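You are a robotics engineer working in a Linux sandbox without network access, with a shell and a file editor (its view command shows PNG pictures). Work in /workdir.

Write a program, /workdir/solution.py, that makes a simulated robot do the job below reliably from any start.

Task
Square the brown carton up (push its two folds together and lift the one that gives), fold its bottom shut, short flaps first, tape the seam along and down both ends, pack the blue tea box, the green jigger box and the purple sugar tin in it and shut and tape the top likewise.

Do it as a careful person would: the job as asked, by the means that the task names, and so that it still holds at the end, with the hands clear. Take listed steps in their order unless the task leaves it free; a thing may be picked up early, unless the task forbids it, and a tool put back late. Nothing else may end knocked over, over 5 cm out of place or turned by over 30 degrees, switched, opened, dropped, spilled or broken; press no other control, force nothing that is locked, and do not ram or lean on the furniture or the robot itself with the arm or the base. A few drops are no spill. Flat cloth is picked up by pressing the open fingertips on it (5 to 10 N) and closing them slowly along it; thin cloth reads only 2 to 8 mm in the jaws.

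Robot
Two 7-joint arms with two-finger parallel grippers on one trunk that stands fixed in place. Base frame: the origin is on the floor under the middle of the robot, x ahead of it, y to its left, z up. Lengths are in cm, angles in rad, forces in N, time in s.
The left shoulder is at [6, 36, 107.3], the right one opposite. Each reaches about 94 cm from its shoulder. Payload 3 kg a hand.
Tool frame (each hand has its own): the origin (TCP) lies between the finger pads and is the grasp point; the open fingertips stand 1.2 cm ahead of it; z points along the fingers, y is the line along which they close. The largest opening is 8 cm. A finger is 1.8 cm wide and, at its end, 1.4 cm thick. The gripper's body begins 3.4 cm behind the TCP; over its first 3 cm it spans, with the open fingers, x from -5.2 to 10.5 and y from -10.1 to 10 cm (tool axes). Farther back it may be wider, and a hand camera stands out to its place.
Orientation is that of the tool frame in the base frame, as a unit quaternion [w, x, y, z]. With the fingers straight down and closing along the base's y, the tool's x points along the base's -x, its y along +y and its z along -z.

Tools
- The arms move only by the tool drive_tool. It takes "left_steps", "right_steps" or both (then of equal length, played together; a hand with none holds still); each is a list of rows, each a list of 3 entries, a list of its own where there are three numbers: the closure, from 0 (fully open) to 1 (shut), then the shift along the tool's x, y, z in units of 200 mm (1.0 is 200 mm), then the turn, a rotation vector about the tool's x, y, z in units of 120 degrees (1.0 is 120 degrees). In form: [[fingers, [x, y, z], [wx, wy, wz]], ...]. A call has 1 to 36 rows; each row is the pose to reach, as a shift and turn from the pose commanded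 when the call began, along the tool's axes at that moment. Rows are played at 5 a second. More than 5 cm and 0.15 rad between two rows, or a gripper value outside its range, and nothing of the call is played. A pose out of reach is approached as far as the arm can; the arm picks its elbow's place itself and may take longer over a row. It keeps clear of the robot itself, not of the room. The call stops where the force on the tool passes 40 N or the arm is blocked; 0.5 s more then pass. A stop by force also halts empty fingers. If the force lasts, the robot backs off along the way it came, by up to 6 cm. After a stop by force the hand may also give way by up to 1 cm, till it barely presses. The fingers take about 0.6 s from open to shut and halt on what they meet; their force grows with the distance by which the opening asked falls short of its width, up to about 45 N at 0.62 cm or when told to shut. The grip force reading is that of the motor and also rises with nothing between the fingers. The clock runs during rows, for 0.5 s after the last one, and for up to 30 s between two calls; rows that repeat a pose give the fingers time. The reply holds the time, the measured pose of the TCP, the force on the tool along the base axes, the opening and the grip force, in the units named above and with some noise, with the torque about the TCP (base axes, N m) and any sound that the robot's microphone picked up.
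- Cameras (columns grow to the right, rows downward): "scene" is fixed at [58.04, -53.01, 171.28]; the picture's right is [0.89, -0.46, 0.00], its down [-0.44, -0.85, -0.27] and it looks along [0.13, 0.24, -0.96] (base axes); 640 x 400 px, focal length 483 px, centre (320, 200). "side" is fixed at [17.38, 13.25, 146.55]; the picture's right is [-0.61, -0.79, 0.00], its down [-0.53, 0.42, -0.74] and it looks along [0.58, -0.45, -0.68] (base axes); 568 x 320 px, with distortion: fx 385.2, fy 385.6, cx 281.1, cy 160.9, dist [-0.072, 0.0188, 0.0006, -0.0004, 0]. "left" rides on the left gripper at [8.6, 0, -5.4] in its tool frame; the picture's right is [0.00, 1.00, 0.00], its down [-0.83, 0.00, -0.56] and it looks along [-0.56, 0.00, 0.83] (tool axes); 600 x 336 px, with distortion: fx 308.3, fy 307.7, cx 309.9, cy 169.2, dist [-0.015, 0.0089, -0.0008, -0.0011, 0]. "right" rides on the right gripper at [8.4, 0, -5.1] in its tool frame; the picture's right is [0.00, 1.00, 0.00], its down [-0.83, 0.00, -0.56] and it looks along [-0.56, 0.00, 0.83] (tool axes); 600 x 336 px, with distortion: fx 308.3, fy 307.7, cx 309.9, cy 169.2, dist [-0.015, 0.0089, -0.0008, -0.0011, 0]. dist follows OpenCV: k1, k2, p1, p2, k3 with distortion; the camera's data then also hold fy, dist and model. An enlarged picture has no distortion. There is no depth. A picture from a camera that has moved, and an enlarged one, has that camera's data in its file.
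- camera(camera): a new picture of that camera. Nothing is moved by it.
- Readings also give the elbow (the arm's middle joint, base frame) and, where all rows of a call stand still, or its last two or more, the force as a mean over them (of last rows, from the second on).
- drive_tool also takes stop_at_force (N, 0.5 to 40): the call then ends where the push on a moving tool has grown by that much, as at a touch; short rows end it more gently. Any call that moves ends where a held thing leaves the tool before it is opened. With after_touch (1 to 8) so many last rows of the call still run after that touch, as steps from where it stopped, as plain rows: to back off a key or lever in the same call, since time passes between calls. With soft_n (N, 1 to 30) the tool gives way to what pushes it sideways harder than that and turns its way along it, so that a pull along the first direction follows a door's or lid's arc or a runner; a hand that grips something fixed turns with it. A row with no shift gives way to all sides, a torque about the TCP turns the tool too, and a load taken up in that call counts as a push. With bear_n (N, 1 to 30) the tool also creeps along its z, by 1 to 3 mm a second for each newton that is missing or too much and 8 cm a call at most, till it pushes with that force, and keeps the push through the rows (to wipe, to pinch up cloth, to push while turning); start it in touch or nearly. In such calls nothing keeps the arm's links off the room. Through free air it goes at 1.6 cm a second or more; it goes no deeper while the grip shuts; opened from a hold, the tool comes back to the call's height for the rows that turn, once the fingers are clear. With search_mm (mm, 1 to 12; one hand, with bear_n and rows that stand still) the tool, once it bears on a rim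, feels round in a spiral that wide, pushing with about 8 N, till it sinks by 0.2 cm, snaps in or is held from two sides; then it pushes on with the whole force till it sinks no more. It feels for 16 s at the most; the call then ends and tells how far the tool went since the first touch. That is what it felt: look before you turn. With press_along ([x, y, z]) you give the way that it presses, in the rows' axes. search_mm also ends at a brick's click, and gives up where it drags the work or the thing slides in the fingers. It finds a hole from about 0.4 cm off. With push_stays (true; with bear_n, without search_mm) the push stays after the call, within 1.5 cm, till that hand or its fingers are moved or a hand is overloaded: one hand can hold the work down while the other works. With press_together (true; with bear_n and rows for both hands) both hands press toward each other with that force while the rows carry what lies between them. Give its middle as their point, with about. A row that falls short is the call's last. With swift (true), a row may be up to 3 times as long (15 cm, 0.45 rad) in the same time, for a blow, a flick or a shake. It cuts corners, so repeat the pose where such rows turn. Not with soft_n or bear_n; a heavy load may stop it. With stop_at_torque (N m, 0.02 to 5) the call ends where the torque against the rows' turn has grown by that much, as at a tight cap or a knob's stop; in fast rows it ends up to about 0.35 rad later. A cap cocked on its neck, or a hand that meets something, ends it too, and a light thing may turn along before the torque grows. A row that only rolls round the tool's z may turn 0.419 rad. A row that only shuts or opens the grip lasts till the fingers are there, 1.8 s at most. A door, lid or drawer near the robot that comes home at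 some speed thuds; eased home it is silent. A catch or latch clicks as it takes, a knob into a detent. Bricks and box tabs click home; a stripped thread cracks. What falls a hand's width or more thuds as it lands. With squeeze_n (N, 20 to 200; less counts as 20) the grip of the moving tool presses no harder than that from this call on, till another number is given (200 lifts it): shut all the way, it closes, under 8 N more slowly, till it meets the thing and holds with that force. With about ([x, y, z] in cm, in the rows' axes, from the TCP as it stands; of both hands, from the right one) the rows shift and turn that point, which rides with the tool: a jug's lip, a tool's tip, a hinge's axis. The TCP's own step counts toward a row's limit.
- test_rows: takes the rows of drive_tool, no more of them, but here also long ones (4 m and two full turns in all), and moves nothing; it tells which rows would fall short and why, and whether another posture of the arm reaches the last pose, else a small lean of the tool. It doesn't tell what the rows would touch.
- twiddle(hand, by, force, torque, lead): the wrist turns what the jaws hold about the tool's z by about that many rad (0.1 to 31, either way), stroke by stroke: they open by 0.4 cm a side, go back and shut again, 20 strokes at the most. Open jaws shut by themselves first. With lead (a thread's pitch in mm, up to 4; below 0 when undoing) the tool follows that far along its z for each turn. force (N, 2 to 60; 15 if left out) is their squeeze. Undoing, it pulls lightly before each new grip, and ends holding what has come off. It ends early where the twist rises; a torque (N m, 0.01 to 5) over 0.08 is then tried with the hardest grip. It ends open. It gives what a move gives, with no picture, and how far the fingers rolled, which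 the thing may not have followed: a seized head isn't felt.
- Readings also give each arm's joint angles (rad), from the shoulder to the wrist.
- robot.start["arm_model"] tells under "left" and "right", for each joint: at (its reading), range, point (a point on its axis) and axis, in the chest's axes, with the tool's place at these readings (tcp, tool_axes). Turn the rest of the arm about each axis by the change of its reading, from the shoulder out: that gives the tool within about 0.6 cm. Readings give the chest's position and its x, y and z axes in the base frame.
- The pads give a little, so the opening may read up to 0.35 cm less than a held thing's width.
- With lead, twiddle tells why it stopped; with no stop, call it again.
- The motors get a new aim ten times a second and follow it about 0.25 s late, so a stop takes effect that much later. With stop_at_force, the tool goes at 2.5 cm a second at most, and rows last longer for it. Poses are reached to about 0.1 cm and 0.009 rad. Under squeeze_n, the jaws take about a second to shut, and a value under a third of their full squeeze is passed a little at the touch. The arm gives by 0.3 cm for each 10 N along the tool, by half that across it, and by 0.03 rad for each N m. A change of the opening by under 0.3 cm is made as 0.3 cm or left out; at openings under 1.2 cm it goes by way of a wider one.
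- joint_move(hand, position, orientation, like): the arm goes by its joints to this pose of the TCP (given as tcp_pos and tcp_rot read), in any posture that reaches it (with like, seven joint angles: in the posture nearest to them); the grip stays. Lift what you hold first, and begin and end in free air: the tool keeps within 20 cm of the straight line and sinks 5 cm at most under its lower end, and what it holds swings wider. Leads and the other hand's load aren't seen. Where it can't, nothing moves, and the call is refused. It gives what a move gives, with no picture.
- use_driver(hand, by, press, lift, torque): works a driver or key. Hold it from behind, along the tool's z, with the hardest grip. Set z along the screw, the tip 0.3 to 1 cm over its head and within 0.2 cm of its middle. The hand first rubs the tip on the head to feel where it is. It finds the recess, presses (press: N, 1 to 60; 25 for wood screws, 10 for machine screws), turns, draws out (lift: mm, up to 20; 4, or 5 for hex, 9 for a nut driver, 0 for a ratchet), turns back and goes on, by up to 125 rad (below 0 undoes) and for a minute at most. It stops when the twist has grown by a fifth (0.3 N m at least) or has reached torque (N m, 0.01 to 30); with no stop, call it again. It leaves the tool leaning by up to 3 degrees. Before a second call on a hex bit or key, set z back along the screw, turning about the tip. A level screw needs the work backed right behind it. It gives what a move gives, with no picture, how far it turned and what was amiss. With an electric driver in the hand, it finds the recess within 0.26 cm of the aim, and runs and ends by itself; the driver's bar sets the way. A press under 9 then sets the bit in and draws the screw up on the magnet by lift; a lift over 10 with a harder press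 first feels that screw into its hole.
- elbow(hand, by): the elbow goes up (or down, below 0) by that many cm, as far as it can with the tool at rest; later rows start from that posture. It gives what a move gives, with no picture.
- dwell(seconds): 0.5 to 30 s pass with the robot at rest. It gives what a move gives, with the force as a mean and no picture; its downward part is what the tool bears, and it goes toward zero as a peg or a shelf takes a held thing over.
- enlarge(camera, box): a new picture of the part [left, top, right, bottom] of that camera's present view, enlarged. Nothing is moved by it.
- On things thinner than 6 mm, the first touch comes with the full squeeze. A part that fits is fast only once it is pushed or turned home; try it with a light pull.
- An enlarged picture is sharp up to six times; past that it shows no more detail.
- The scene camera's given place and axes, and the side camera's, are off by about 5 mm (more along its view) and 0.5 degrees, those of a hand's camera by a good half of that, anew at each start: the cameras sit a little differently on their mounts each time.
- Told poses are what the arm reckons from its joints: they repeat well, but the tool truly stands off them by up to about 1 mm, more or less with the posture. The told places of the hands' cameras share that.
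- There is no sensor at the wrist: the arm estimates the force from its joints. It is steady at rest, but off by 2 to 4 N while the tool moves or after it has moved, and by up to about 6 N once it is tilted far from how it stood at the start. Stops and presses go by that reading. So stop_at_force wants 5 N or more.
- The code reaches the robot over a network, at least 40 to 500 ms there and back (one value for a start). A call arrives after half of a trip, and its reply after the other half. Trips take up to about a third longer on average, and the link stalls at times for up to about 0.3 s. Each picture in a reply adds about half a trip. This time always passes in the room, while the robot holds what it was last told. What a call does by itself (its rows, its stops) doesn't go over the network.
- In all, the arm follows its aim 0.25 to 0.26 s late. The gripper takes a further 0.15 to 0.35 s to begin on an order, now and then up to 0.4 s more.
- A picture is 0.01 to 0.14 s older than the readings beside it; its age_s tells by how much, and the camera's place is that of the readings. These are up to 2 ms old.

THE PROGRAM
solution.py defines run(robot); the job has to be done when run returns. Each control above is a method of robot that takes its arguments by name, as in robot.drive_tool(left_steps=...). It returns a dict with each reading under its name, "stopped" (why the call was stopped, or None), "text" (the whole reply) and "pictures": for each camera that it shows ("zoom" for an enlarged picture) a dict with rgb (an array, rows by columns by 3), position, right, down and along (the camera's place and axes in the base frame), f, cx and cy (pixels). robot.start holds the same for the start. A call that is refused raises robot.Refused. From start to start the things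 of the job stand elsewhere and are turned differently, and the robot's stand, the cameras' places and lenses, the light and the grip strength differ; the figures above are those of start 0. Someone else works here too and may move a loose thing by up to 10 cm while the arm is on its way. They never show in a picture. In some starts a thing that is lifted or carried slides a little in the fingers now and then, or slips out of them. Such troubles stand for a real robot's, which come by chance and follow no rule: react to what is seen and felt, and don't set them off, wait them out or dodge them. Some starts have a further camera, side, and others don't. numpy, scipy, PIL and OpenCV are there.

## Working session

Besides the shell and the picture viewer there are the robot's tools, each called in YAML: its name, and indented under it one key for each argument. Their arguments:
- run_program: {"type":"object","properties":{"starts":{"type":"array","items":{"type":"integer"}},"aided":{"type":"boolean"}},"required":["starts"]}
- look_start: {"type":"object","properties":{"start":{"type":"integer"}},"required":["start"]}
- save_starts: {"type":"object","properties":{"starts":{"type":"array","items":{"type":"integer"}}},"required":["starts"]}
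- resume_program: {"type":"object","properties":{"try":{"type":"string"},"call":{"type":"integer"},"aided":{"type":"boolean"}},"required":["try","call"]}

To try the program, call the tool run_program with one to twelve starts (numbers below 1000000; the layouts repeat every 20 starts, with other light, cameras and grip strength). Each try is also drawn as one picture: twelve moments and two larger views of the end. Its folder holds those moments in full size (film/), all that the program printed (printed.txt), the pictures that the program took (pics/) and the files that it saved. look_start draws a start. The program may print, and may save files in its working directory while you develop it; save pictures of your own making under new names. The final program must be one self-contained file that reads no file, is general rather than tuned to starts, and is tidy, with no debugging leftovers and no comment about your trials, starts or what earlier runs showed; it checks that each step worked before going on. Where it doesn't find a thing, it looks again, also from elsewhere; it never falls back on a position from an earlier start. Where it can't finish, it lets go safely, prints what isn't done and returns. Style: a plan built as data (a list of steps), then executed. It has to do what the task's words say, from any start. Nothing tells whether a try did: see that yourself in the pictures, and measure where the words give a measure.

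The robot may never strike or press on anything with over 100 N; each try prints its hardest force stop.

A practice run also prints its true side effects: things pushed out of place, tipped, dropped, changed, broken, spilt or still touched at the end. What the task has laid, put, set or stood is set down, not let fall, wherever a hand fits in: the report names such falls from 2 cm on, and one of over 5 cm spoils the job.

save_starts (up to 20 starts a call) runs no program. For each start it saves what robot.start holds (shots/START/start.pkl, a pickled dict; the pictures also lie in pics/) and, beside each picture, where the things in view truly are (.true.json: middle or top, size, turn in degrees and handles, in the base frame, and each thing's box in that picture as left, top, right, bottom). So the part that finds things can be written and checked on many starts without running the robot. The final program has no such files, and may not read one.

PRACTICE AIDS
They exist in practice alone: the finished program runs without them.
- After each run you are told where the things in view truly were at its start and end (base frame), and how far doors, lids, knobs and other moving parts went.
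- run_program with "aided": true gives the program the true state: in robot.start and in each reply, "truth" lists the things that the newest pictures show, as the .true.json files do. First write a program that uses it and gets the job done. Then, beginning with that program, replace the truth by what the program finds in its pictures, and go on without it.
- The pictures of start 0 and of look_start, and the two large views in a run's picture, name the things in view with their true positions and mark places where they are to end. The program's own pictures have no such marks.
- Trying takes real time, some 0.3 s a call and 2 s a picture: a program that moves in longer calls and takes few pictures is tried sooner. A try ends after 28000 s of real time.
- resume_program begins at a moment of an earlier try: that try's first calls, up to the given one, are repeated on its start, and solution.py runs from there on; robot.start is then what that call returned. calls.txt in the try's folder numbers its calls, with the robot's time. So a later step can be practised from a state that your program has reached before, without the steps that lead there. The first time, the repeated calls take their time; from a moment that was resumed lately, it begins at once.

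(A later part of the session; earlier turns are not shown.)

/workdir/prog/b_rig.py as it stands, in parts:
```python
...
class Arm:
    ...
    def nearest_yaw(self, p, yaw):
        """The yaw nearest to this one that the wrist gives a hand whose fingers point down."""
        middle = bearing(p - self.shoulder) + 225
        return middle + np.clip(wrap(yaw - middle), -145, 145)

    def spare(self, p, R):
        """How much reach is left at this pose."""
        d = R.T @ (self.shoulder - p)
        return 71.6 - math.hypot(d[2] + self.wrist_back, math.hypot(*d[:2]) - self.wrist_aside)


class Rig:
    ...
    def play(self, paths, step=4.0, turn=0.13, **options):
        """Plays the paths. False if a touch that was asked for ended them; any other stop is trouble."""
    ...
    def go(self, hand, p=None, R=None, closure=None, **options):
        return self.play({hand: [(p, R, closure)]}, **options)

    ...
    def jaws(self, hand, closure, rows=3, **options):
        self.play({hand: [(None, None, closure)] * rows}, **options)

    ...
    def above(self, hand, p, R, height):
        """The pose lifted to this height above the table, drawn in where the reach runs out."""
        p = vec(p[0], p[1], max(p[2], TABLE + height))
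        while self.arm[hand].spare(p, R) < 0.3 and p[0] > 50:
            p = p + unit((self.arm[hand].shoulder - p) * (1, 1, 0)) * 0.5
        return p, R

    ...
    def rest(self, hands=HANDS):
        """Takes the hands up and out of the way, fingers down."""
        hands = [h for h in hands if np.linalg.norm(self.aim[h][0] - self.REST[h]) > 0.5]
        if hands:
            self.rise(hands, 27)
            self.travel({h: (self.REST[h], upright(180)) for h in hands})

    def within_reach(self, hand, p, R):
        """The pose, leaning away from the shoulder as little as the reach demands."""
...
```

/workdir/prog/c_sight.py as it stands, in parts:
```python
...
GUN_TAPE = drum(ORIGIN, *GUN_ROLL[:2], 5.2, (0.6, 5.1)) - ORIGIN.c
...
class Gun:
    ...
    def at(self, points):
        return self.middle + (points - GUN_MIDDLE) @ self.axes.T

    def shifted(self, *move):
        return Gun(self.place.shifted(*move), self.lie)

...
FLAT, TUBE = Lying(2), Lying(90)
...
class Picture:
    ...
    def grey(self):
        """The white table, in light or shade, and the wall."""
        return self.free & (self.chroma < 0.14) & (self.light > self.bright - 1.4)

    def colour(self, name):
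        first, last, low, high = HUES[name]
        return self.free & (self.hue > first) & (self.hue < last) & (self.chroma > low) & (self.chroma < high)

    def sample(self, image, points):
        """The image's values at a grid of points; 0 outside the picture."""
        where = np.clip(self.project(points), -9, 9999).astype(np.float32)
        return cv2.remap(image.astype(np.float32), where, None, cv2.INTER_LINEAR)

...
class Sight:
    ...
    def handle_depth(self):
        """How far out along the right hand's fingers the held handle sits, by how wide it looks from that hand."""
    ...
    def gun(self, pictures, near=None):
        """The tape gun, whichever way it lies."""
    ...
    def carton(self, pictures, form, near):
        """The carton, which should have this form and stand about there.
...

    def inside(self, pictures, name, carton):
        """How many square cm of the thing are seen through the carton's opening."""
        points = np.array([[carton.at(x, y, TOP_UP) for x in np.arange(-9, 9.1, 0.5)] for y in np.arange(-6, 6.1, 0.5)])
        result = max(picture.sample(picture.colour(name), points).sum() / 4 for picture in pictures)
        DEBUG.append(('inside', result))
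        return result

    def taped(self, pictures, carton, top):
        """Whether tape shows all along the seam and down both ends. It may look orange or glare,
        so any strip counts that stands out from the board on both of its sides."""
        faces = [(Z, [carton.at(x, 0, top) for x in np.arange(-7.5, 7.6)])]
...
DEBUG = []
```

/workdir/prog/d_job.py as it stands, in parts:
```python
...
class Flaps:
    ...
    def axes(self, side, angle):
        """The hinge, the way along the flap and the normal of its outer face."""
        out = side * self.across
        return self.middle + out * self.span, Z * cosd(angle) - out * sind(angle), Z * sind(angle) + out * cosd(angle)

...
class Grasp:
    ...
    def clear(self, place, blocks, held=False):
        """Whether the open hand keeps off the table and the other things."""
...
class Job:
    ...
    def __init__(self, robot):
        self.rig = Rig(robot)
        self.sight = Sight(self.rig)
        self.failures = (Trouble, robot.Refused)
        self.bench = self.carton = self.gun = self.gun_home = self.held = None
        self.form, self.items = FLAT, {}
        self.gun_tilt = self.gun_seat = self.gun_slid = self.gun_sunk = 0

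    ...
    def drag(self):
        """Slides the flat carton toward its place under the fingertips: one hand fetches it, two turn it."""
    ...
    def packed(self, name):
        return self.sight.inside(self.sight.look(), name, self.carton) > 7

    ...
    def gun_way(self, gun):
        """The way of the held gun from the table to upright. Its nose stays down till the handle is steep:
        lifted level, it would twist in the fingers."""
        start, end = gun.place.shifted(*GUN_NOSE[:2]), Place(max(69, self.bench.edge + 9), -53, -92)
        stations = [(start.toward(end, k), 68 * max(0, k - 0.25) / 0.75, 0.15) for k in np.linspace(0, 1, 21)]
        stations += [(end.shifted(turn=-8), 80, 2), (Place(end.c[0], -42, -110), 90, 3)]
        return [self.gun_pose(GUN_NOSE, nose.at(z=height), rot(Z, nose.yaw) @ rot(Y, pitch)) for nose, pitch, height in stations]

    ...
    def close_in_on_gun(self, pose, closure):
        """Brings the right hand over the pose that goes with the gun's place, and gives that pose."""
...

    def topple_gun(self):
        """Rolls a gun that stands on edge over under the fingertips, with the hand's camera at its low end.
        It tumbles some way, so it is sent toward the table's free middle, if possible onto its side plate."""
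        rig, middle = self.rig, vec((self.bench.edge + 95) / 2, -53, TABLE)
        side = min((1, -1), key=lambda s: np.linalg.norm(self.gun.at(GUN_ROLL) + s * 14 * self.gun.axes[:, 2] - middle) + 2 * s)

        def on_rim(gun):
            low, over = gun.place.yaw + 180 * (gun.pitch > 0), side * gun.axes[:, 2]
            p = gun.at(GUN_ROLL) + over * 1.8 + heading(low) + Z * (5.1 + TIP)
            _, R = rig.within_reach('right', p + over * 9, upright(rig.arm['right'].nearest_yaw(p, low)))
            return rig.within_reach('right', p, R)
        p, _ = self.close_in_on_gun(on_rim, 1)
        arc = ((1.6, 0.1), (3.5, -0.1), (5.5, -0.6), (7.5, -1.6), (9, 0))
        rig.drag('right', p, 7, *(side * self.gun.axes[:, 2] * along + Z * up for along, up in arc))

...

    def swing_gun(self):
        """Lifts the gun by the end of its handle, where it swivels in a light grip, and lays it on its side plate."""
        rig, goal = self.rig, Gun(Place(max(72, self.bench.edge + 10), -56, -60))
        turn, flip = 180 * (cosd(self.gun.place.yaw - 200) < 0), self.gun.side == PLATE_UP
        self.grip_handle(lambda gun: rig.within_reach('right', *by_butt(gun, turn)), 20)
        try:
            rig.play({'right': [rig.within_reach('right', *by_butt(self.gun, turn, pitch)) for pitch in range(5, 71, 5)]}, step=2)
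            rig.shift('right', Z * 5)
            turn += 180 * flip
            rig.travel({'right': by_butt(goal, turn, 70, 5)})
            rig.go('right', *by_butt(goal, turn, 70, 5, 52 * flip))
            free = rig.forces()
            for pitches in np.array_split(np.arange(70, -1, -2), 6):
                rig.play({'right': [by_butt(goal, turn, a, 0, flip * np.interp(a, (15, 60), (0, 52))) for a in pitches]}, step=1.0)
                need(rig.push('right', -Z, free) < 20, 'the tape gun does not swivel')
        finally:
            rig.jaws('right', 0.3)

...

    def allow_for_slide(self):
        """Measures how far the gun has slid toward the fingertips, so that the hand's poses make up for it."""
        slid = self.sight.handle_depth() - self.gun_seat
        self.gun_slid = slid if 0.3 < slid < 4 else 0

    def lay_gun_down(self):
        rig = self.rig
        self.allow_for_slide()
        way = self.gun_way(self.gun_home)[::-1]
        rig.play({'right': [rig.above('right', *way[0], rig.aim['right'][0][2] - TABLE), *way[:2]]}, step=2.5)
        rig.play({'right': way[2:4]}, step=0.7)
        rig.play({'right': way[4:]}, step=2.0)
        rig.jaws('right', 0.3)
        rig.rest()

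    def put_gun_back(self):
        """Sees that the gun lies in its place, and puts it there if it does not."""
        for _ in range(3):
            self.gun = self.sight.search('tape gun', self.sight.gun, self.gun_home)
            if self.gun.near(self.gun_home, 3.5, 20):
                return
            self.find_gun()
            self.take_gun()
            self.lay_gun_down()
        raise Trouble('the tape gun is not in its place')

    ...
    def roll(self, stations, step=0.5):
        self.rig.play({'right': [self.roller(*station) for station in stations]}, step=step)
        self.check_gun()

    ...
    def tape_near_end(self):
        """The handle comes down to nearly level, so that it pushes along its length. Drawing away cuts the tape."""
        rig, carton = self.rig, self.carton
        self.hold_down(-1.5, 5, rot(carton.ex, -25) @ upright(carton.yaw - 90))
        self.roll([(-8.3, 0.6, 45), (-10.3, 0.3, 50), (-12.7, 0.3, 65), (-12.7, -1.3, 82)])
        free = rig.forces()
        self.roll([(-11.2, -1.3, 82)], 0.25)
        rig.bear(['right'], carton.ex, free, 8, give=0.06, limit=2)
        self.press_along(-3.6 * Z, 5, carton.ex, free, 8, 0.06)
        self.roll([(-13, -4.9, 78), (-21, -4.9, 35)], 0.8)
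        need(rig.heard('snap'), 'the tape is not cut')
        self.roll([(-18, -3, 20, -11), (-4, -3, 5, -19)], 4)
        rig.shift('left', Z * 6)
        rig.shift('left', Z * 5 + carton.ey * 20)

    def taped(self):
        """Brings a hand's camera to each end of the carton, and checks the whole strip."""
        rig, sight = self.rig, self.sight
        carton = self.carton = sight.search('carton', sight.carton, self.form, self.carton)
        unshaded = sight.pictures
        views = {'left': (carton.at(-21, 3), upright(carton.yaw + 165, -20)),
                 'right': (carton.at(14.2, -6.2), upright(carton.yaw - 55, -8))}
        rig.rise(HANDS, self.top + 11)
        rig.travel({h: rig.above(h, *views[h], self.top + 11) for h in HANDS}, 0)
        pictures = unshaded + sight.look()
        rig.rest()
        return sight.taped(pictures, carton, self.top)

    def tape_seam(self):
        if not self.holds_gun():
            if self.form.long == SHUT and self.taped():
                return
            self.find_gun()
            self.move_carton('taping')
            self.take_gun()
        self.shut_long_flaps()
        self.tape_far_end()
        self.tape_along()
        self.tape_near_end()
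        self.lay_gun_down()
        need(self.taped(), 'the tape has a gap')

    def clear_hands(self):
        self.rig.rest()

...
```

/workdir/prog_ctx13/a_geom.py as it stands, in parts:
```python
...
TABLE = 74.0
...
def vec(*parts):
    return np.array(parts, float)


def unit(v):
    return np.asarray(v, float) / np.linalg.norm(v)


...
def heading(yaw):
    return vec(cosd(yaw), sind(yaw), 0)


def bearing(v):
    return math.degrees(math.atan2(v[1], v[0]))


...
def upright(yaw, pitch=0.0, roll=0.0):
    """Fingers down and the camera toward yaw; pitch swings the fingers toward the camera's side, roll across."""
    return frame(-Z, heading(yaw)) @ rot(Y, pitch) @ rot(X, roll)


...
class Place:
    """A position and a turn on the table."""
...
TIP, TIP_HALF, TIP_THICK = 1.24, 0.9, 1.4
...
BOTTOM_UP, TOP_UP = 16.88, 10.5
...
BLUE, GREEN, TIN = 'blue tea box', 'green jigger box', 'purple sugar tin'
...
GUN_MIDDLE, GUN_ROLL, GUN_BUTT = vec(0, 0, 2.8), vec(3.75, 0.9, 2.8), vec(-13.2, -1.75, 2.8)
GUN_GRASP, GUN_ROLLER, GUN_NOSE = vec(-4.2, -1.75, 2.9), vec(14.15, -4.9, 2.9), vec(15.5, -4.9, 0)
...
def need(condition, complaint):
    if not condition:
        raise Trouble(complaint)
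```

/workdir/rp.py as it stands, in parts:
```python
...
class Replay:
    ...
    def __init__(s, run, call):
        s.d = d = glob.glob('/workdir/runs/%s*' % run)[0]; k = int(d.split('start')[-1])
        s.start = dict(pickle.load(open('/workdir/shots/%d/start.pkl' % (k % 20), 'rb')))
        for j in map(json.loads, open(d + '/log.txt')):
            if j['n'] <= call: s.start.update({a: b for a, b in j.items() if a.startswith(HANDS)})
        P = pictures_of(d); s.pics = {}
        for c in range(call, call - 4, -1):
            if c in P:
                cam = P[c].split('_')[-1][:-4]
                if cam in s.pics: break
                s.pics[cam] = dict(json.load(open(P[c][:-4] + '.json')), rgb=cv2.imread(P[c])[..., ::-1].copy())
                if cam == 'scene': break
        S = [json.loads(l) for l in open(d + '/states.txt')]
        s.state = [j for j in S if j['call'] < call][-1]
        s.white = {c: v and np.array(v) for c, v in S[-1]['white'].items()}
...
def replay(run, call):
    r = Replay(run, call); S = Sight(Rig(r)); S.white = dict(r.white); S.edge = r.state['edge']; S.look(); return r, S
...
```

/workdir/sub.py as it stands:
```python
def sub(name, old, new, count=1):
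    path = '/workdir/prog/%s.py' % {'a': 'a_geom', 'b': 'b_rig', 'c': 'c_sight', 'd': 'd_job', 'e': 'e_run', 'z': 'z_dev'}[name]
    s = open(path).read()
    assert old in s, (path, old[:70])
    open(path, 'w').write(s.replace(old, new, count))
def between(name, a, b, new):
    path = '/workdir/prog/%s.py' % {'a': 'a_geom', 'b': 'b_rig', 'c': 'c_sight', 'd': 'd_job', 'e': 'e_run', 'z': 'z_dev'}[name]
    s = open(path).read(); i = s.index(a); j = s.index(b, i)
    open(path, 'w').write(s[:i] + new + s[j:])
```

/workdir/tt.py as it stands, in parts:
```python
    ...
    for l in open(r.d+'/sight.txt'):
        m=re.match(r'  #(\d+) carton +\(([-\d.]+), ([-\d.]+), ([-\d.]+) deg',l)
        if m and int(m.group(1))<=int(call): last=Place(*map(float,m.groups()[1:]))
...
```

```bash
cd /workdir && cat > sl.py <<'EOF'
"""all slips: where, and how long/far since the grip"""
import glob, json, numpy as np, sys
for d in sorted(glob.glob('runs/0[6-9]*')+glob.glob('runs/1*')):
    try: L=[json.loads(l) for l in open(d+'/log.txt')]
    except FileNotFoundError: continue
    grip={}; last={}; dist={}
    for j in L:
        for h in j['hands']:
            p=np.array(j[h+'_tcp_pos'])
            if h in last: dist[h]=dist.get(h,0)+np.linalg.norm(p-last[h])
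            last[h]=p
            if j['where'][-1]=='jaws' and j[h+'_width']>1.5 and j[h+'_gripper_force']>12: grip[h]=(j['clock'],j['n'],p); dist[h]=0
        s=j['stopped'] or ''
        if 'left the tool' in s:
            h='right' if 'right hand' in s else 'left'
            kind='gun' if any('gun' in w or 'tape' in w for w in j['where']) else 'item'
            if kind==sys.argv[1] and h in grip: print(d[5:].replace('start',''),j['n'],'/'.join(j['where'][-2:]),s.split('(')[0][11:],np.round(j[h+'_tcp_pos']).astype(int),'dt %.1f'%(j['clock']-grip[h][0]),'calls',j['n']-grip[h][1],'dist %.0f'%dist[h])
EOF
python3 sl.py gun; python3 sl.py item
```

```text
061_11 296 tape_seam/take_gun row 5  [ 67 -60  92] dt 1.8 calls 1 dist 16
068_6 242 tape_seam/lay_gun_down row 25  [ 69 -53  99] dt 88.7 calls 32 dist 207
068_8 249 tape_seam/take_gun row 28  [ 69 -51 104] dt 6.3 calls 1 dist 32
072_17 353 put_gun_back/lay_gun_down row 8  [ 68 -50  95] dt 12.2 calls 3 dist 61
073_40 310 tape_seam/lay_gun_down row 19  [ 68 -46 113] dt 90.0 calls 32 dist 201
073_40 403 tape_seam/lay_gun_down row 6  [ 68 -51  96] dt 86.3 calls 31 dist 206
078_66 558 lay_tape/roll row 7  [ 76 -29 109] dt 29.3 calls 16 dist 61
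078_71 258 lay_tape/roll row 10  [ 80 -22 111] dt 34.1 calls 17 dist 68
078_75 355 let_go/lay_gun_down row 14  [ 72 -41 115] dt 36.2 calls 24 dist 129
078_77 514 lay_tape/roll row 10  [ 80 -22 106] dt 28.1 calls 17 dist 72
078_79 354 tape_seam/take_gun row 10  [ 66 -48  83] dt 2.9 calls 2 dist 17
079_71 709 tape_seam/take_gun row 11  [ 66 -47  84] dt 3.8 calls 2 dist 18
081_82 563 put_gun_back/lay_gun_down row 8  [ 69 -50  95] dt 10.8 calls 5 dist 39
081_91 243 tape_seam/take_gun row 10  [ 66 -48  82] dt 3.1 calls 2 dist 17
081_91 390 find_gun/swing_gun row 6  [ 85 -44  84] dt 1.9 calls 1 dist 7
081_91 413 swing_gun/travel row 21  [ 74 -57 109] dt 12.6 calls 3 dist 65
081_95 429 find_gun/swing_gun row 11  [ 84 -43  89] dt 2.4 calls 1 dist 13
082_102 445 find_gun/swing_gun row 5  [ 64 -46  81] dt 30.2 calls 10 dist 92
082_115 610 let_go/lay_gun_down row 8  [ 78 -29 117] dt 48.0 calls 32 dist 107
082_115 1411 find_gun/swing_gun row 15  [ 81 -51  94] dt 3.6 calls 1 dist 18
082_117 481 put_gun_back/take_gun row 18  [ 73 -46  91] dt 4.7 calls 2 dist 17
082_117 539 put_gun_back/take_gun row 12  [ 70 -40  85] dt 3.6 calls 2 dist 9
082_119 348 put_gun_back/lay_gun_down row 11  [ 72 -49  94] dt 12.3 calls 5 dist 40
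082_119 446 drops/take_gun row 10  [ 68 -45  82] dt 3.4 calls 2 dist 18
082_119 703 put_gun_back/lay_gun_down row 14  [ 73 -47  93] dt 13.5 calls 5 dist 42
082_119 743 put_gun_back/take_gun row 10  [ 71 -44  82] dt 3.4 calls 2 dist 8
087_60 368 tape_seam/lay_gun_down row 13  [ 71 -46 101] dt 138.0 calls 67 dist 201
087_66 465 let_go/lay_gun_down row 5  [ 76 -24 117] dt 52.3 calls 36 dist 87
087_71 971 tape_seam/lay_gun_down row 13  [ 68 -48  80] dt 139.2 calls 71 dist 221
065_11 360 approach/rise row 3  [80 23 92] dt 2.8 calls 2 dist 13
068_8 18 hover/travel row 7  [60 17 88] dt 3.7 calls 3 dist 21
072_17 15 take/shift row 1  [70  6 80] dt 1.5 calls 1 dist 3
072_17 16 hover/rise row 1  [70  6 81] dt 2.6 calls 2 dist 4
072_18 18 hover/travel row 7  [82 13 88] dt 5.1 calls 3 dist 20
073_40 35 hover/travel row 9  [67 12 88] dt 4.9 calls 3 dist 41
073_43 17 hover/rise row 2  [67  7 88] dt 1.7 calls 2 dist 11
073_43 440 approach/rise row 3  [70 25 91] dt 2.1 calls 2 dist 13
078_60 70 hover/rise row 2  [67  0 88] dt 2.6 calls 2 dist 11
078_60 439 approach/rise row 1  [60 25 81] dt 2.1 calls 2 dist 3
078_60 499 approach/rise row 4  [80 25 92] dt 2.8 calls 2 dist 14
078_66 41 set_down/hover row 3  [70 25 80] dt 7.1 calls 4 dist 41
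078_78 65 hover/travel row 8  [76 15 88] dt 4.5 calls 3 dist 28
078_79 51 hover/rise row 2  [76  6 88] dt 2.3 calls 2 dist 11
081_82 72 hover/travel row 1  [67  1 88] dt 2.5 calls 3 dist 12
081_97 42 hover/rise row 1  [79 -3 80] dt 1.6 calls 2 dist 3
082_105 35 hover/travel row 4  [67  4 88] dt 3.5 calls 3 dist 20
082_111 18 hover/travel row 4  [69 19 88] dt 3.2 calls 3 dist 15
082_111 59 hover/travel row 3  [81 10 88] dt 3.6 calls 3 dist 16
082_111 97 hover/travel row 7  [74 13 88] dt 3.8 calls 3 dist 27
087_60 35 hover/travel row 11  [69 20 88] dt 5.9 calls 3 dist 49
087_60 102 hover/rise row 2  [67  0 88] dt 3.3 calls 2 dist 11
087_71 18 hover/travel row 12  [61 25 88] dt 6.0 calls 3 dist 25
087_75 34 hover/rise row 2  [77 -6 88] dt 2.2 calls 2 dist 11
087_78 21 take/shift row 1  [90  9 80] dt 1.4 calls 1 dist 3
087_78 22 hover/rise row 1  [90  9 80] dt 2.5 calls 2 dist 4
087_78 35 hover/travel row 23  [62 23 88] dt 7.7 calls 3 dist 42
087_78 493 approach/travel row 20  [60 -2 95] dt 7.2 calls 3 dist 44
087_79 18 hover/travel row 8  [62 18 88] dt 4.3 calls 3 dist 21
087_79 83 hover/travel row 15  [77 18 88] dt 6.1 calls 3 dist 26
087_79 132 hover/travel row 8  [79 18 88] dt 4.9 calls 3 dist 24
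```

```bash
cd /workdir && python3 - <<'EOF'
import glob,json,re
for d in sorted(glob.glob('runs/07[3-9]*')+glob.glob('runs/08*')):
    try: L=[json.loads(l) for l in open(d+'/log.txt')]; S=open(d+'/sight.txt').read()
    except FileNotFoundError: continue
    ref=None
    for n,v in re.findall(r'#(\d+) seat \[?([-\d.]+)',S):
        n=int(n); v=float(v); nxt=[j for j in L if j['n']>n][:1]
        if not nxt: continue
        w=nxt[0]['where']
        if w[-1]=='take_gun': ref=v
        elif ref is not None and abs(v-ref)>0.35: print(d[5:],n,w[-2:],'%.2f'%(v-ref))
EOF
```

```text
078_start60 284 ['lay_tape', 'roll'] -0.70
078_start61 254 ['lay_tape', 'roll'] -0.66
078_start61 275 ['tape_seam', 'lay_gun_down'] -0.63
078_start67 240 ['lay_tape', 'roll'] -0.61
078_start67 261 ['tape_seam', 'lay_gun_down'] -0.49
078_start67 534 ['lay_tape', 'roll'] -0.35
078_start68 246 ['lay_tape', 'roll'] -0.78
078_start77 219 ['lay_tape', 'roll'] -0.76
078_start79 234 ['let_go', 'rise'] -3.49
078_start79 280 ['let_go', 'rise'] -3.52
078_start79 286 ['let_go', 'lay_gun_down'] -0.35
078_start79 325 ['let_go', 'rise'] -1.86
081_start95 432 ['let_go', 'lay_gun_down'] 612.20
082_start115 596 ['lay_tape', 'roll'] 611.58
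082_start115 609 ['let_go', 'lay_gun_down'] 611.89
087_start65 697 ['tape_far_end', 'roll'] 0.38
087_start66 447 ['tape_far_end', 'roll'] -1.69
087_start66 464 ['let_go', 'lay_gun_down'] -1.74
087_start71 624 ['tape_far_end', 'roll'] 2.45
087_start71 641 ['let_go', 'lay_gun_down'] 2.38
087_start77 222 ['tape_far_end', 'roll'] 2.47
087_start77 239 ['let_go', 'lay_gun_down'] 2.37
```

```bash
cd /workdir && cp -r prog prog_ctx14 && python3 - <<'EOF'
from sub import *
# a second strip at the most on sight alone
sub('d',"""        self.tape_near_end()
        self.lay_gun_down()
        need(self.taped(), 'the tape has a gap')""","""        self.tape_near_end()
        self.strips[self.top] += 1
        self.lay_gun_down()
        if not self.taped():
            need(self.strips[self.top] > 1, 'the tape has a gap')
            print('Two strips were felt and heard to go on, though they do not show everywhere.')""")
sub('d',"        self.form, self.items = FLAT, {}\n","        self.form, self.items, self.strips = FLAT, {}, collections.Counter()\n")
# a gun that has slid is taken anew
between('d',"    def allow_for_slide(self):","    def put_gun_back",'''    def slide_of_gun(self):
        """How far the gun has slid toward the fingertips since it was gripped."""
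        return self.sight.handle_depth() - self.gun_seat

    def lay_gun_down(self):
        """Allows for a slide in the fingers: the camera tells how far outward, the touch on the table how far down."""
        rig, slid = self.rig, self.slide_of_gun()
        self.gun_slid = slid if 0.3 < slid < 4 else 0
        *_, landing, steep, steeper, hanging = self.gun_way(self.gun_home)
        rig.play({'right': [rig.above('right', *hanging, rig.aim['right'][0][2] - TABLE), hanging, steeper, steep]}, step=2.5)
        if not rig.go('right', *landing, step=0.5, stop_at_force=10):
            self.gun_sunk += (rig.aim['right'][0] - landing[0])[2] + 0.3
        rig.play({'right': self.gun_way(self.gun_home)[-4::-1]}, step=2.0)
        rig.jaws('right', 0.3)
        rig.rest()

''')
sub('d',"""        stations += [(end.shifted(turn=-8), 80, 2), (Place(end.c[0], -42, -110), 90, 3)]""",
"""        stations += [(end, 68, 4), (end.shifted(turn=-8), 80, 4), (Place(end.c[0], -42, -110), 90, 4)]""")
sub('d',"""        self.allow_for_slide()
        rig.sounds.clear()""","""        need(abs(self.slide_of_gun()) < 1, 'the tape gun has slid in the fingers')
        rig.sounds.clear()""")
sub('d',"self.roll([(-18, -3, 20, -11), (-4, -3, 5, -19)], 4)","self.roll([(-18, -3, 20, -11), (-4, 6 - self.top, 5, -19)], 4)")
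# toppling
between('d',"    def topple_gun(self):","    def swing_gun",'''    def tumble(self, gun):
        """The way to tip a gun that stands on edge. It tumbles on, so it is sent toward the table's free middle,
        if possible onto its side plate."""
        off = gun.at(GUN_ROLL) - vec((self.bench.edge + 95) / 2, -53, 0)
        side = min((1, -1), key=lambda s: np.linalg.norm((off + s * 14 * gun.axes[:, 2]) * (1.3, 1, 0)) + 2 * s)
        return side * gun.axes[:, 2]

    def topple_gun(self):
        """Rolls the gun over under the fingertips, with the hand's camera at its low end."""
        rig, over = self.rig, self.tumble(self.gun)

        def on_rim(gun):
            low, aside = gun.place.yaw + 180 * (gun.pitch > 0), gun.axes[:, 2] * np.sign(gun.axes[:, 2] @ over)
            p = gun.at(GUN_ROLL) + aside * 1.8 + heading(low) + Z * (5.1 + TIP)
            _, R = rig.within_reach('right', p + aside * 9, upright(rig.arm['right'].nearest_yaw(p, low)))
            return rig.within_reach('right', p, R)
        p, _ = self.close_in_on_gun(on_rim, 1)
        arc = ((1.6, 0.1), (3.5, -0.1), (5.5, -0.6), (7.5, -1.6), (9, 0))
        rig.drag('right', p, 7, *(over * along + Z * up for along, up in arc))

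    def pull_gun(self):
        """Draws a gun that lies too far off, or too near the carton, toward a free spot under the fingertips.
        The farther it lies, the more the hand leans and the nearer to the roll's edge it presses.
        On edge it would only rock if drawn lengthwise, so then it is drawn over sideways."""
        rig, arm = self.rig, self.rig.arm['right']

        def on_roll(gun):
            top = vec(*gun.at(GUN_ROLL)[:2], gun.at(GUN_TAPE)[:, 2].max())
            out = unit((top - arm.shoulder) * (1, 1, 0))
            poses = [(top + Z * TIP - self.carton.ey * 3 * (not gun.on_edge), upright(self.carton.yaw - 90))]
            for lean, inset in ((12, 2.5), (24, 2.5), (24, 4.2), (32, 4.2), (40, 4.2), (48, 4.4)):
                R = upright(bearing(out), lean)
                poses.append((top - out * inset * (not gun.on_edge) - R @ vec(-TIP_HALF, 0, TIP), R))
            poses = [pose for pose in poses if arm.spare(*pose) > 0.5]
            need(poses, 'the tape gun lies out of reach')
            return poses[0]
        p, _ = self.close_in_on_gun(on_roll, 0.7)
        way = (vec(70, -50, 0) - self.gun.at(GUN_GRASP)) * (1, 1, 0)
        way[0] = max(way[0], self.bench.edge + 5.5 - self.gun.at(np.array([GUN_ROLL, GUN_GRASP]))[:, 0].min())
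        if self.gun.on_edge and abs(unit(way) @ self.gun.axes[:, 2]) < 0.6:
            way = self.tumble(self.gun) * 9
        rig.drag('right', p, 10, unit(way) * min(np.linalg.norm(way), 22))

''')
between('c',"    def inside(self","    def taped",'''    def inside(self, pictures, name, carton):
        """How many square cm of the thing are seen through the carton's opening. The tin's underside is bare metal."""
        points = np.array([[carton.at(x, y, TOP_UP) for x in np.arange(-9, 9.1, 0.5)] for y in np.arange(-6, 6.1, 0.5)])
        shown = [picture.sample(picture.colour(name), points) for picture in pictures]
        if name == TIN:
            shown += [cv2.erode(picture.sample(picture.grey(), points), np.ones((5, 5)), borderValue=0) * 4 for picture in pictures]
        DEBUG.append(('inside', [area.sum() / 4 for area in shown]))
        return max(area.sum() / 4 for area in shown)

''')
EOF
cat > ti.py <<'EOF'
from rp import *
for d in sorted(sum((glob.glob('runs/%s*'%p) for p in sys.argv[1:]),[])):
    c=None; out=[]
    for l in open(d+'/sight.txt'):
        m=re.match(r'  #(\d+) carton +\(([-\d.]+), ([-\d.]+), ([-\d.]+) deg',l)
        if m: c=Place(*map(float,m.groups()[1:]))
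        m=re.match(r'  #(\d+) inside',l)
        if m and len(out)<8:
            r,S=replay(d[5:],int(m.group(1))); DEBUG.clear(); S.inside(S.pictures,TIN,c); a=DEBUG[-1][1]; n=len(a)//2
            out.append('%s %.0f/%.0f'%(l.split()[2][0],max(a[:n]),max(a[n:])))
    if out: print(d[5:],*out,sep='  ')
EOF
python3 ti.py 087 078 073
```

```text
073_start42  b 0/0  b 8/0  g 9/0  g 1/0  p 0/0  p 18/0
073_start43  b 0/0  b 2/0  g 2/0  g 1/0  p 0/0  p 1/0  p 10/0
073_start44  b 0/0  b 10/0  g 10/0  g 1/0  p 1/0  p 13/0
073_start55  b 0/0  b 1/0  g 1/0  g 1/0  p 1/0  p 9/0
078_start60  b 0/0  b 9/0  g 10/0  g 6/0  g 2/0  p 2/0  p 2/0  p 11/0
078_start61  b 0/0  b 6/0  g 5/0  g 0/0  p 0/0  p 11/0
078_start64  b 0/0  b 5/0  g 6/0  g 1/0  p 0/0  p 11/0
078_start65  b 0/0  b 6/0  g 6/0  g 1/0  p 1/0  p 13/0
078_start66  b 0/0  b 4/0  g 4/0  g 1/0  p 1/0  p 11/0
078_start67  b 0/0  b 5/0  g 5/0  g 1/0  p 1/0  p 13/0
078_start68  b 0/0  b 2/0  g 2/0  g 2/0  p 2/0  p 10/0
078_start77  b 0/0  b 4/0  g 3/0  g 1/0  p 1/0  p 12/0
078_start78  b 0/0  b 2/0  g 2/0  g 0/0  p 0/0  p 10/0
087_start65  b 0/0  b 6/0  g 5/0  g 1/0  p 2/0  p 14/0
087_start75  b 0/0  b 5/0  g 4/0  g 1/0  p 1/0  p 11/0
087_start77  b 0/0  b 4/0  g 4/0  g 0/0  p 0/0  p 12/0
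087_start78  b 0/0  b 1/0  g 1/0  g 0/0  p 0/0  p 0/56  p 0/55  p 0/57
087_start79  b 0/0  b 6/0  g 4/0  g 0/0  p 0/0  p 11/0
```

```bash
cd /workdir && for n in blue green purpl; do echo $n $(cat runs/07[38]*/sight.txt runs/087*/sight.txt | grep " inside $n" | sed 's/.*\[\(.*\)\].*/\1/' | cut -d. -f1 | sort -n | tr '\n' ' '); done; cat dry.py | head -80
```

```text
blue 0 0 0 0 0 0 0 0 0 0 0 0 0 0 0 0 0 0 16 17 17 17 17 17 17 18 18 18 18 18 19 19 19 20 24 32
green 0 0 0 0 0 0 0 0 0 0 0 0 0 0 0 0 0 0 0 21 23 24 24 24 25 26 28 28 29 29 29 29 30 31 31 32 35
purpl 0 0 0 0 0 0 0 0 0 0 0 0 0 0 0 0 0 0 0 1 1 1 1 1 1 1 2 9 10 10 10 10 10 10 10 11 11 11 12 13 13 13 13 18
"""kinematic dry run: python3 dry.py starts..."""
import sys, pickle, copy, time
import lay
G = {}
for n in ('a_geom', 'b_rig', 'c_sight', 'd_job'): exec(compile(open('/workdir/prog/%s.py' % n).read(), n, 'exec'), G)
globals().update({k: v for k, v in G.items() if not k.startswith('__')})
SOFT = ("do not shut", 'fingers', 'press on', 'between', 'tape', 'does not go')
def soft_need(c, msg):
    if not c and ('reach' in msg or 'side plate' in msg or not any(w in msg for w in SOFT)): raise Trouble(msg)
G['need'] = soft_need
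BOXES = [((-3.2, 3.2), (-10, 10), (-9.5, -3.4)), ((6.7, 10.5), (-2.1, 2.1), (-7.5, -3.4)), ((-6.5, -3.2), (-2.1, 2.1), (-9, -4.5)), ((-4.5, 4.5), (-4.5, 4.5), (-25, -9.5))]
PTS = np.array([(x, y, z) for bx, by, bz in BOXES for x in np.linspace(*bx, 3) for y in np.linspace(*by, 5) for z in np.linspace(*bz, 4)])
def boxdist(P):
    return min(np.linalg.norm(np.maximum(np.abs(P - np.mean(b, 1)) - np.diff(b, axis=1)[:, 0] / 2, 0), axis=1).min() for b in BOXES)
class Fake:
    class Refused(Exception): pass
    def __init__(s, k):
        s.start = pickle.load(open('/workdir/shots/%d/start.pkl' % k, 'rb')); s.r = dict(s.start); s.r['stopped'] = None
        chest = np.array(s.start['chest position']); s.arm = {h: Arm(s.start['arm_model'][h], chest) for h in HANDS}
        s.q = {h: np.array(s.start[h + '_joint angles']) for h in HANDS}; s.cmd = {}
        for h in HANDS:
            w, x, y, z = s.start[h + '_tcp_rot']; s.cmd[h] = (np.array(s.start[h + '_tcp_pos']), Rotation.from_quat([x, y, z, w]).as_matrix())
        s.reset(); s.calls = s.rows = 0
    def reset(s): s.worst = (0,); s.gap = (99,); s.wr = (99,); s.low = (99,); s.margin = (9,); s.spare = (99,)
    def dwell(s, seconds): return s.r
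    def elbow(s, hand, by):
        A = s.arm[hand]; q = s.q[hand]; p, R = s.cmd[hand]; z0 = A.forward(q)[2][3][2]; s.calls += 1
        for _ in range(80):
            now, _, P, ax = A.forward(q); n = np.linalg.svd(np.vstack([np.cross(ax, now - P).T / 30, ax.T]))[2][-1]
            c = [A.solve(p, R, q + d * .04 * n, .03) for d in (1, -1)]; c = [(A.forward(k)[2][3][2] * np.sign(by), k) for k, m in c if m < .1]
            if not c: break
            z, k = max(c, key=lambda a: a[0])
            if z < P[3][2] * np.sign(by) + .005 or abs(P[3][2] - z0) > abs(by): break
            q = k
        s.q[hand] = q; s.r[hand + '_joint angles'] = q.tolist(); s.r[hand + '_elbow'] = A.forward(q)[2][3].tolist(); return s.r
    def drive_tool(s, **kw):
        s.calls += 1; base = dict(s.cmd); hs = [h for h in HANDS if h + '_steps' in kw]
        line = [f.f_lineno for f in frames() if f.f_code.co_filename == 'd_job'][0]
        for i in range(len(kw[hs[0] + '_steps'])):
            s.rows += 1
            for h in hs:
                g, d, w = kw[h + '_steps'][i]; p0, R0 = base[h]
                p, R = p0 + R0 @ np.array(d) * 20, R0 @ spin(np.array(w) * math.radians(120)); s.cmd[h] = (p, R); A = s.arm[h]
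                s.q[h], m = A.solve(p, R, s.q[h], .03)
                if opt.get('rows') == str(i_step[0]): print('       ', h, np.round(p, 1), np.round(s.q[h], 2), round(m, 1), line)
                s.worst = max(s.worst, (round(float(m), 2), h, line, np.round(s.q[h], 2).tolist())); s.spare = min(s.spare, (round(float(A.spare(p, R)), 1), h, line))
                mg = np.minimum(s.q[h] - A.low, A.high - s.q[h]); s.margin = min(s.margin, (round(float(mg.min()), 2), h, 'q%d' % (mg.argmin() + 1), line))
                s.low = min(s.low, (round(float((p + PTS @ R.T)[:, 2].min()) - 74, 1), h, line))
                x, y, z, w = Rotation.from_matrix(R).as_quat()
                s.r.update({h + '_tcp_pos': p.tolist(), h + '_tcp_rot': [w, x, y, z], h + '_joint angles': s.q[h].tolist(), h + '_width': 8 * (1 - g), h + '_elbow': A.forward(s.q[h])[2][3].tolist()})
            (pl, Rl), (pr, Rr) = s.cmd['left'], s.cmd['right']
            s.wr = min(s.wr, (round(float(np.linalg.norm(pl - 21 * Rl[:, 2] - pr + 21 * Rr[:, 2])), 1), line))
            if np.linalg.norm(pl - pr) < 45: s.gap = min(s.gap, (round(float(boxdist((pl + PTS @ Rl.T - pr) @ Rr)), 1), line))
        return s.r
def frames():
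    f = sys._getframe()
    while f: yield f; f = f.f_back
class FakeSight(Sight):
    def look(s, *a): return []
    def item(s, P, name, near=None):
        if near: return near
        t = T[name]; return Place(*t['centre'][:2], 0 if name == TIN else t['yaw'])
    def gun(s, P, near=None): return NOW[0] or near or Gun(Place(*GUNS[k % 20], 10))
    def flat(s, P, near=None): return near or Place(*T['brown carton']['centre'][:2], T['brown carton']['yaw'])
    def table_edge(s, P): return float(opt.get('edge', EDGE.get(k, 52.5)))
    def carton(s, P, form, near): return near
    def prefers(s, *a): return 1
    def taped(s, *a): return True
    def handle_depth(s): return 0.
    def inside(s, P, name, c): return 99 * (name in getattr(s, 'packed', ()))
GUNS = [(75,-70),(75,-65),(80,-70),(75,-60),(75,-65),(75,-60),(80,-60),(75,-65),(75,-65),(75,-70),(75,-65),(75,-60),(75,-60),(80,-60),(75,-70),(85,-60),(80,-60),(75,-60),(75,-60),(75,-60)]
EDGE = {2: 57, 6: 57.5, 13: 57.75, 15: 62.5, 16: 57.25}
G['Sight'] = FakeSight; Job.check_hold = lambda s: None; Job.holds_gun = lambda s: s.rig.closure['right'] == 1 and s.held is None
Job.squeeze = lambda s, free: 33 if s.rig.aim['right'][0][2] < 76 else 0
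Rig.bear = lambda s, hands, *a, **k: dict.fromkeys(hands, 0.)
take0, set0 = Job.take, Job.set_down
def take(s, name, *a, **k):
    g = take0(s, name, *a, **k); 't' in sys.argv and print('     take', name, s.items[name], g.hand, 'turn', g.turn, 'skew', g.skew, 'pitch', g.pitch, 'roll', g.roll, 'back', g.back, end=' '); return g
def set_down(s): n = s.held.name; set0(s); 't' in sys.argv and print('->', s.items[n])
Job.take, Job.set_down = take, set_down
```

```bash
cd /workdir && python3 - <<'EOF'
from sub import *
sub('d',"self.carton) > 7","self.carton) > 5.5")
EOF
(python3 dry.py 0 2 15 2>&1 | cut -c1-220 | tail -40) ; sed -n 80,120p dry.py
```

```text
START 0
  calls 367 rows 2826
START 2
  calls 353 rows 2781
START 15
  16 fold the top's s: spare 0.1 right 542
  calls 379 rows 3037
Job.take, Job.set_down = take, set_down
low0 = Job.lower_in
def lower_in(s, g, along): low0(s, g, along); s.sight.packed = getattr(s.sight, 'packed', ()) + (g.name,)
Job.lower_in = lower_in
i_step = [0]; NOW = [None]
opt = dict(a.split('=') for a in sys.argv[1:] if '=' in a)
if 'top' in opt:
    init0 = Bench.__init__
    def init(s, edge):
        init0(s, edge); v = [float(a) for a in opt['top'].split(',')]; s.packing = Place(s.packing.c[0], v[1] if len(v) > 1 else s.packing.c[1], v[0])
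    Bench.__init__ = init
if 'gun' in sys.argv:
    k = 0; n = bad = 0
    t0, s0 = Job.topple_gun, Job.swing_gun
    def topple(s): t0(s); g = s.gun; NOW[0] = Gun(Place(*(g.middle - g.axes[:, 2] * 7)[:2], g.place.yaw))
    def swing(s): s0(s); NOW[0] = Gun(Place(max(72, s.bench.edge + 12), -56, -60))
    p0 = Job.pull_gun
    d0 = Rig.drag; BY = [0]
    def drag(s, hand, p, f, *by): BY[0] = by[-1]; d0(s, hand, p, f, *by)
    Rig.drag = drag
    def pull(s): p0(s); g = s.gun; NOW[0] = Gun(Place(*(g.middle + BY[0])[:2], g.place.yaw), g.lie)
    Job.topple_gun, Job.swing_gun, Job.pull_gun = topple, swing, pull
    for lie, (x, y), yaw in itertools.product(LIES[:4] + LIES[-1:], ((64, -40), (72, -52), (64, -64), (82, -40), (73, -26), (94, -28), (90, -55), (92, -10)), range(-170, 180, 60)):
        r = Fake(0); job = Job(r); job.bench = Bench(float(opt.get('edge', 52))); job.carton = job.bench.taping; job.form = Standing(BOTTOM_UP, SQUARE, SHUT); job.gun_home = Gun(Place(75, -65, 10)); job.clear_hands(); r.reset(); NOW[0] = Gun(Place(max(x, job.bench.edge + 6), y, yaw), lie); n += 1
        try: job.find_gun(); job.move_carton('taping'); job.take_gun(); e = ''
        except Trouble as t: import traceback; e = '%s %s' % (t, [f.name for f in traceback.extract_tb(t.__traceback__)][3:6])
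        if e or r.worst[0] > .3: bad += 1; print(lie[:2], x, y, yaw, e, r.worst if r.worst[0] > .3 else '')
    print(bad, 'of', n)
for k in [int(a) for a in sys.argv[1:] if a.isdigit()]:
    T = lay.truth(k); r = Fake(k); job = Job(r); print('START', k)
    for i, (words, action, *args) in enumerate(PLAN[:int(opt.get('last', 99)) + 1]):
        r.reset(); t = time.time(); i_step[0] = i
        if i == 2 and 'skip' in opt: pass
        try: action(job, *args)
        except Trouble as e: print('  TROUBLE', i, words, e); break
        F = lambda t: ' '.join(str(v)[:5] if isinstance(v, str) else str(v) for v in t)
        out = [('miss', r.worst, r.worst[0] > .15), ('gap', r.gap, r.gap[0] < .8), ('wrists', r.wr, r.wr[0] < 21.5), ('low', r.low, r.low[0] < .7 and i != 2), ('margin', r.margin, r.margin[0] < .1), ('spare', r.spare, r.spare[0] < .3)]
        out = ['%s %s' % (n, F(t)) for n, t, bad in out if bad or 'v' in sys.argv]
        if out: print('  %d %s:' % (i, words[:16]), ' | '.join(out))
        if r.worst[0] > 2: break
    print('  calls', r.calls, 'rows', r.rows)
```

```bash
cd /workdir && ./build
```

```text
(no output)
```

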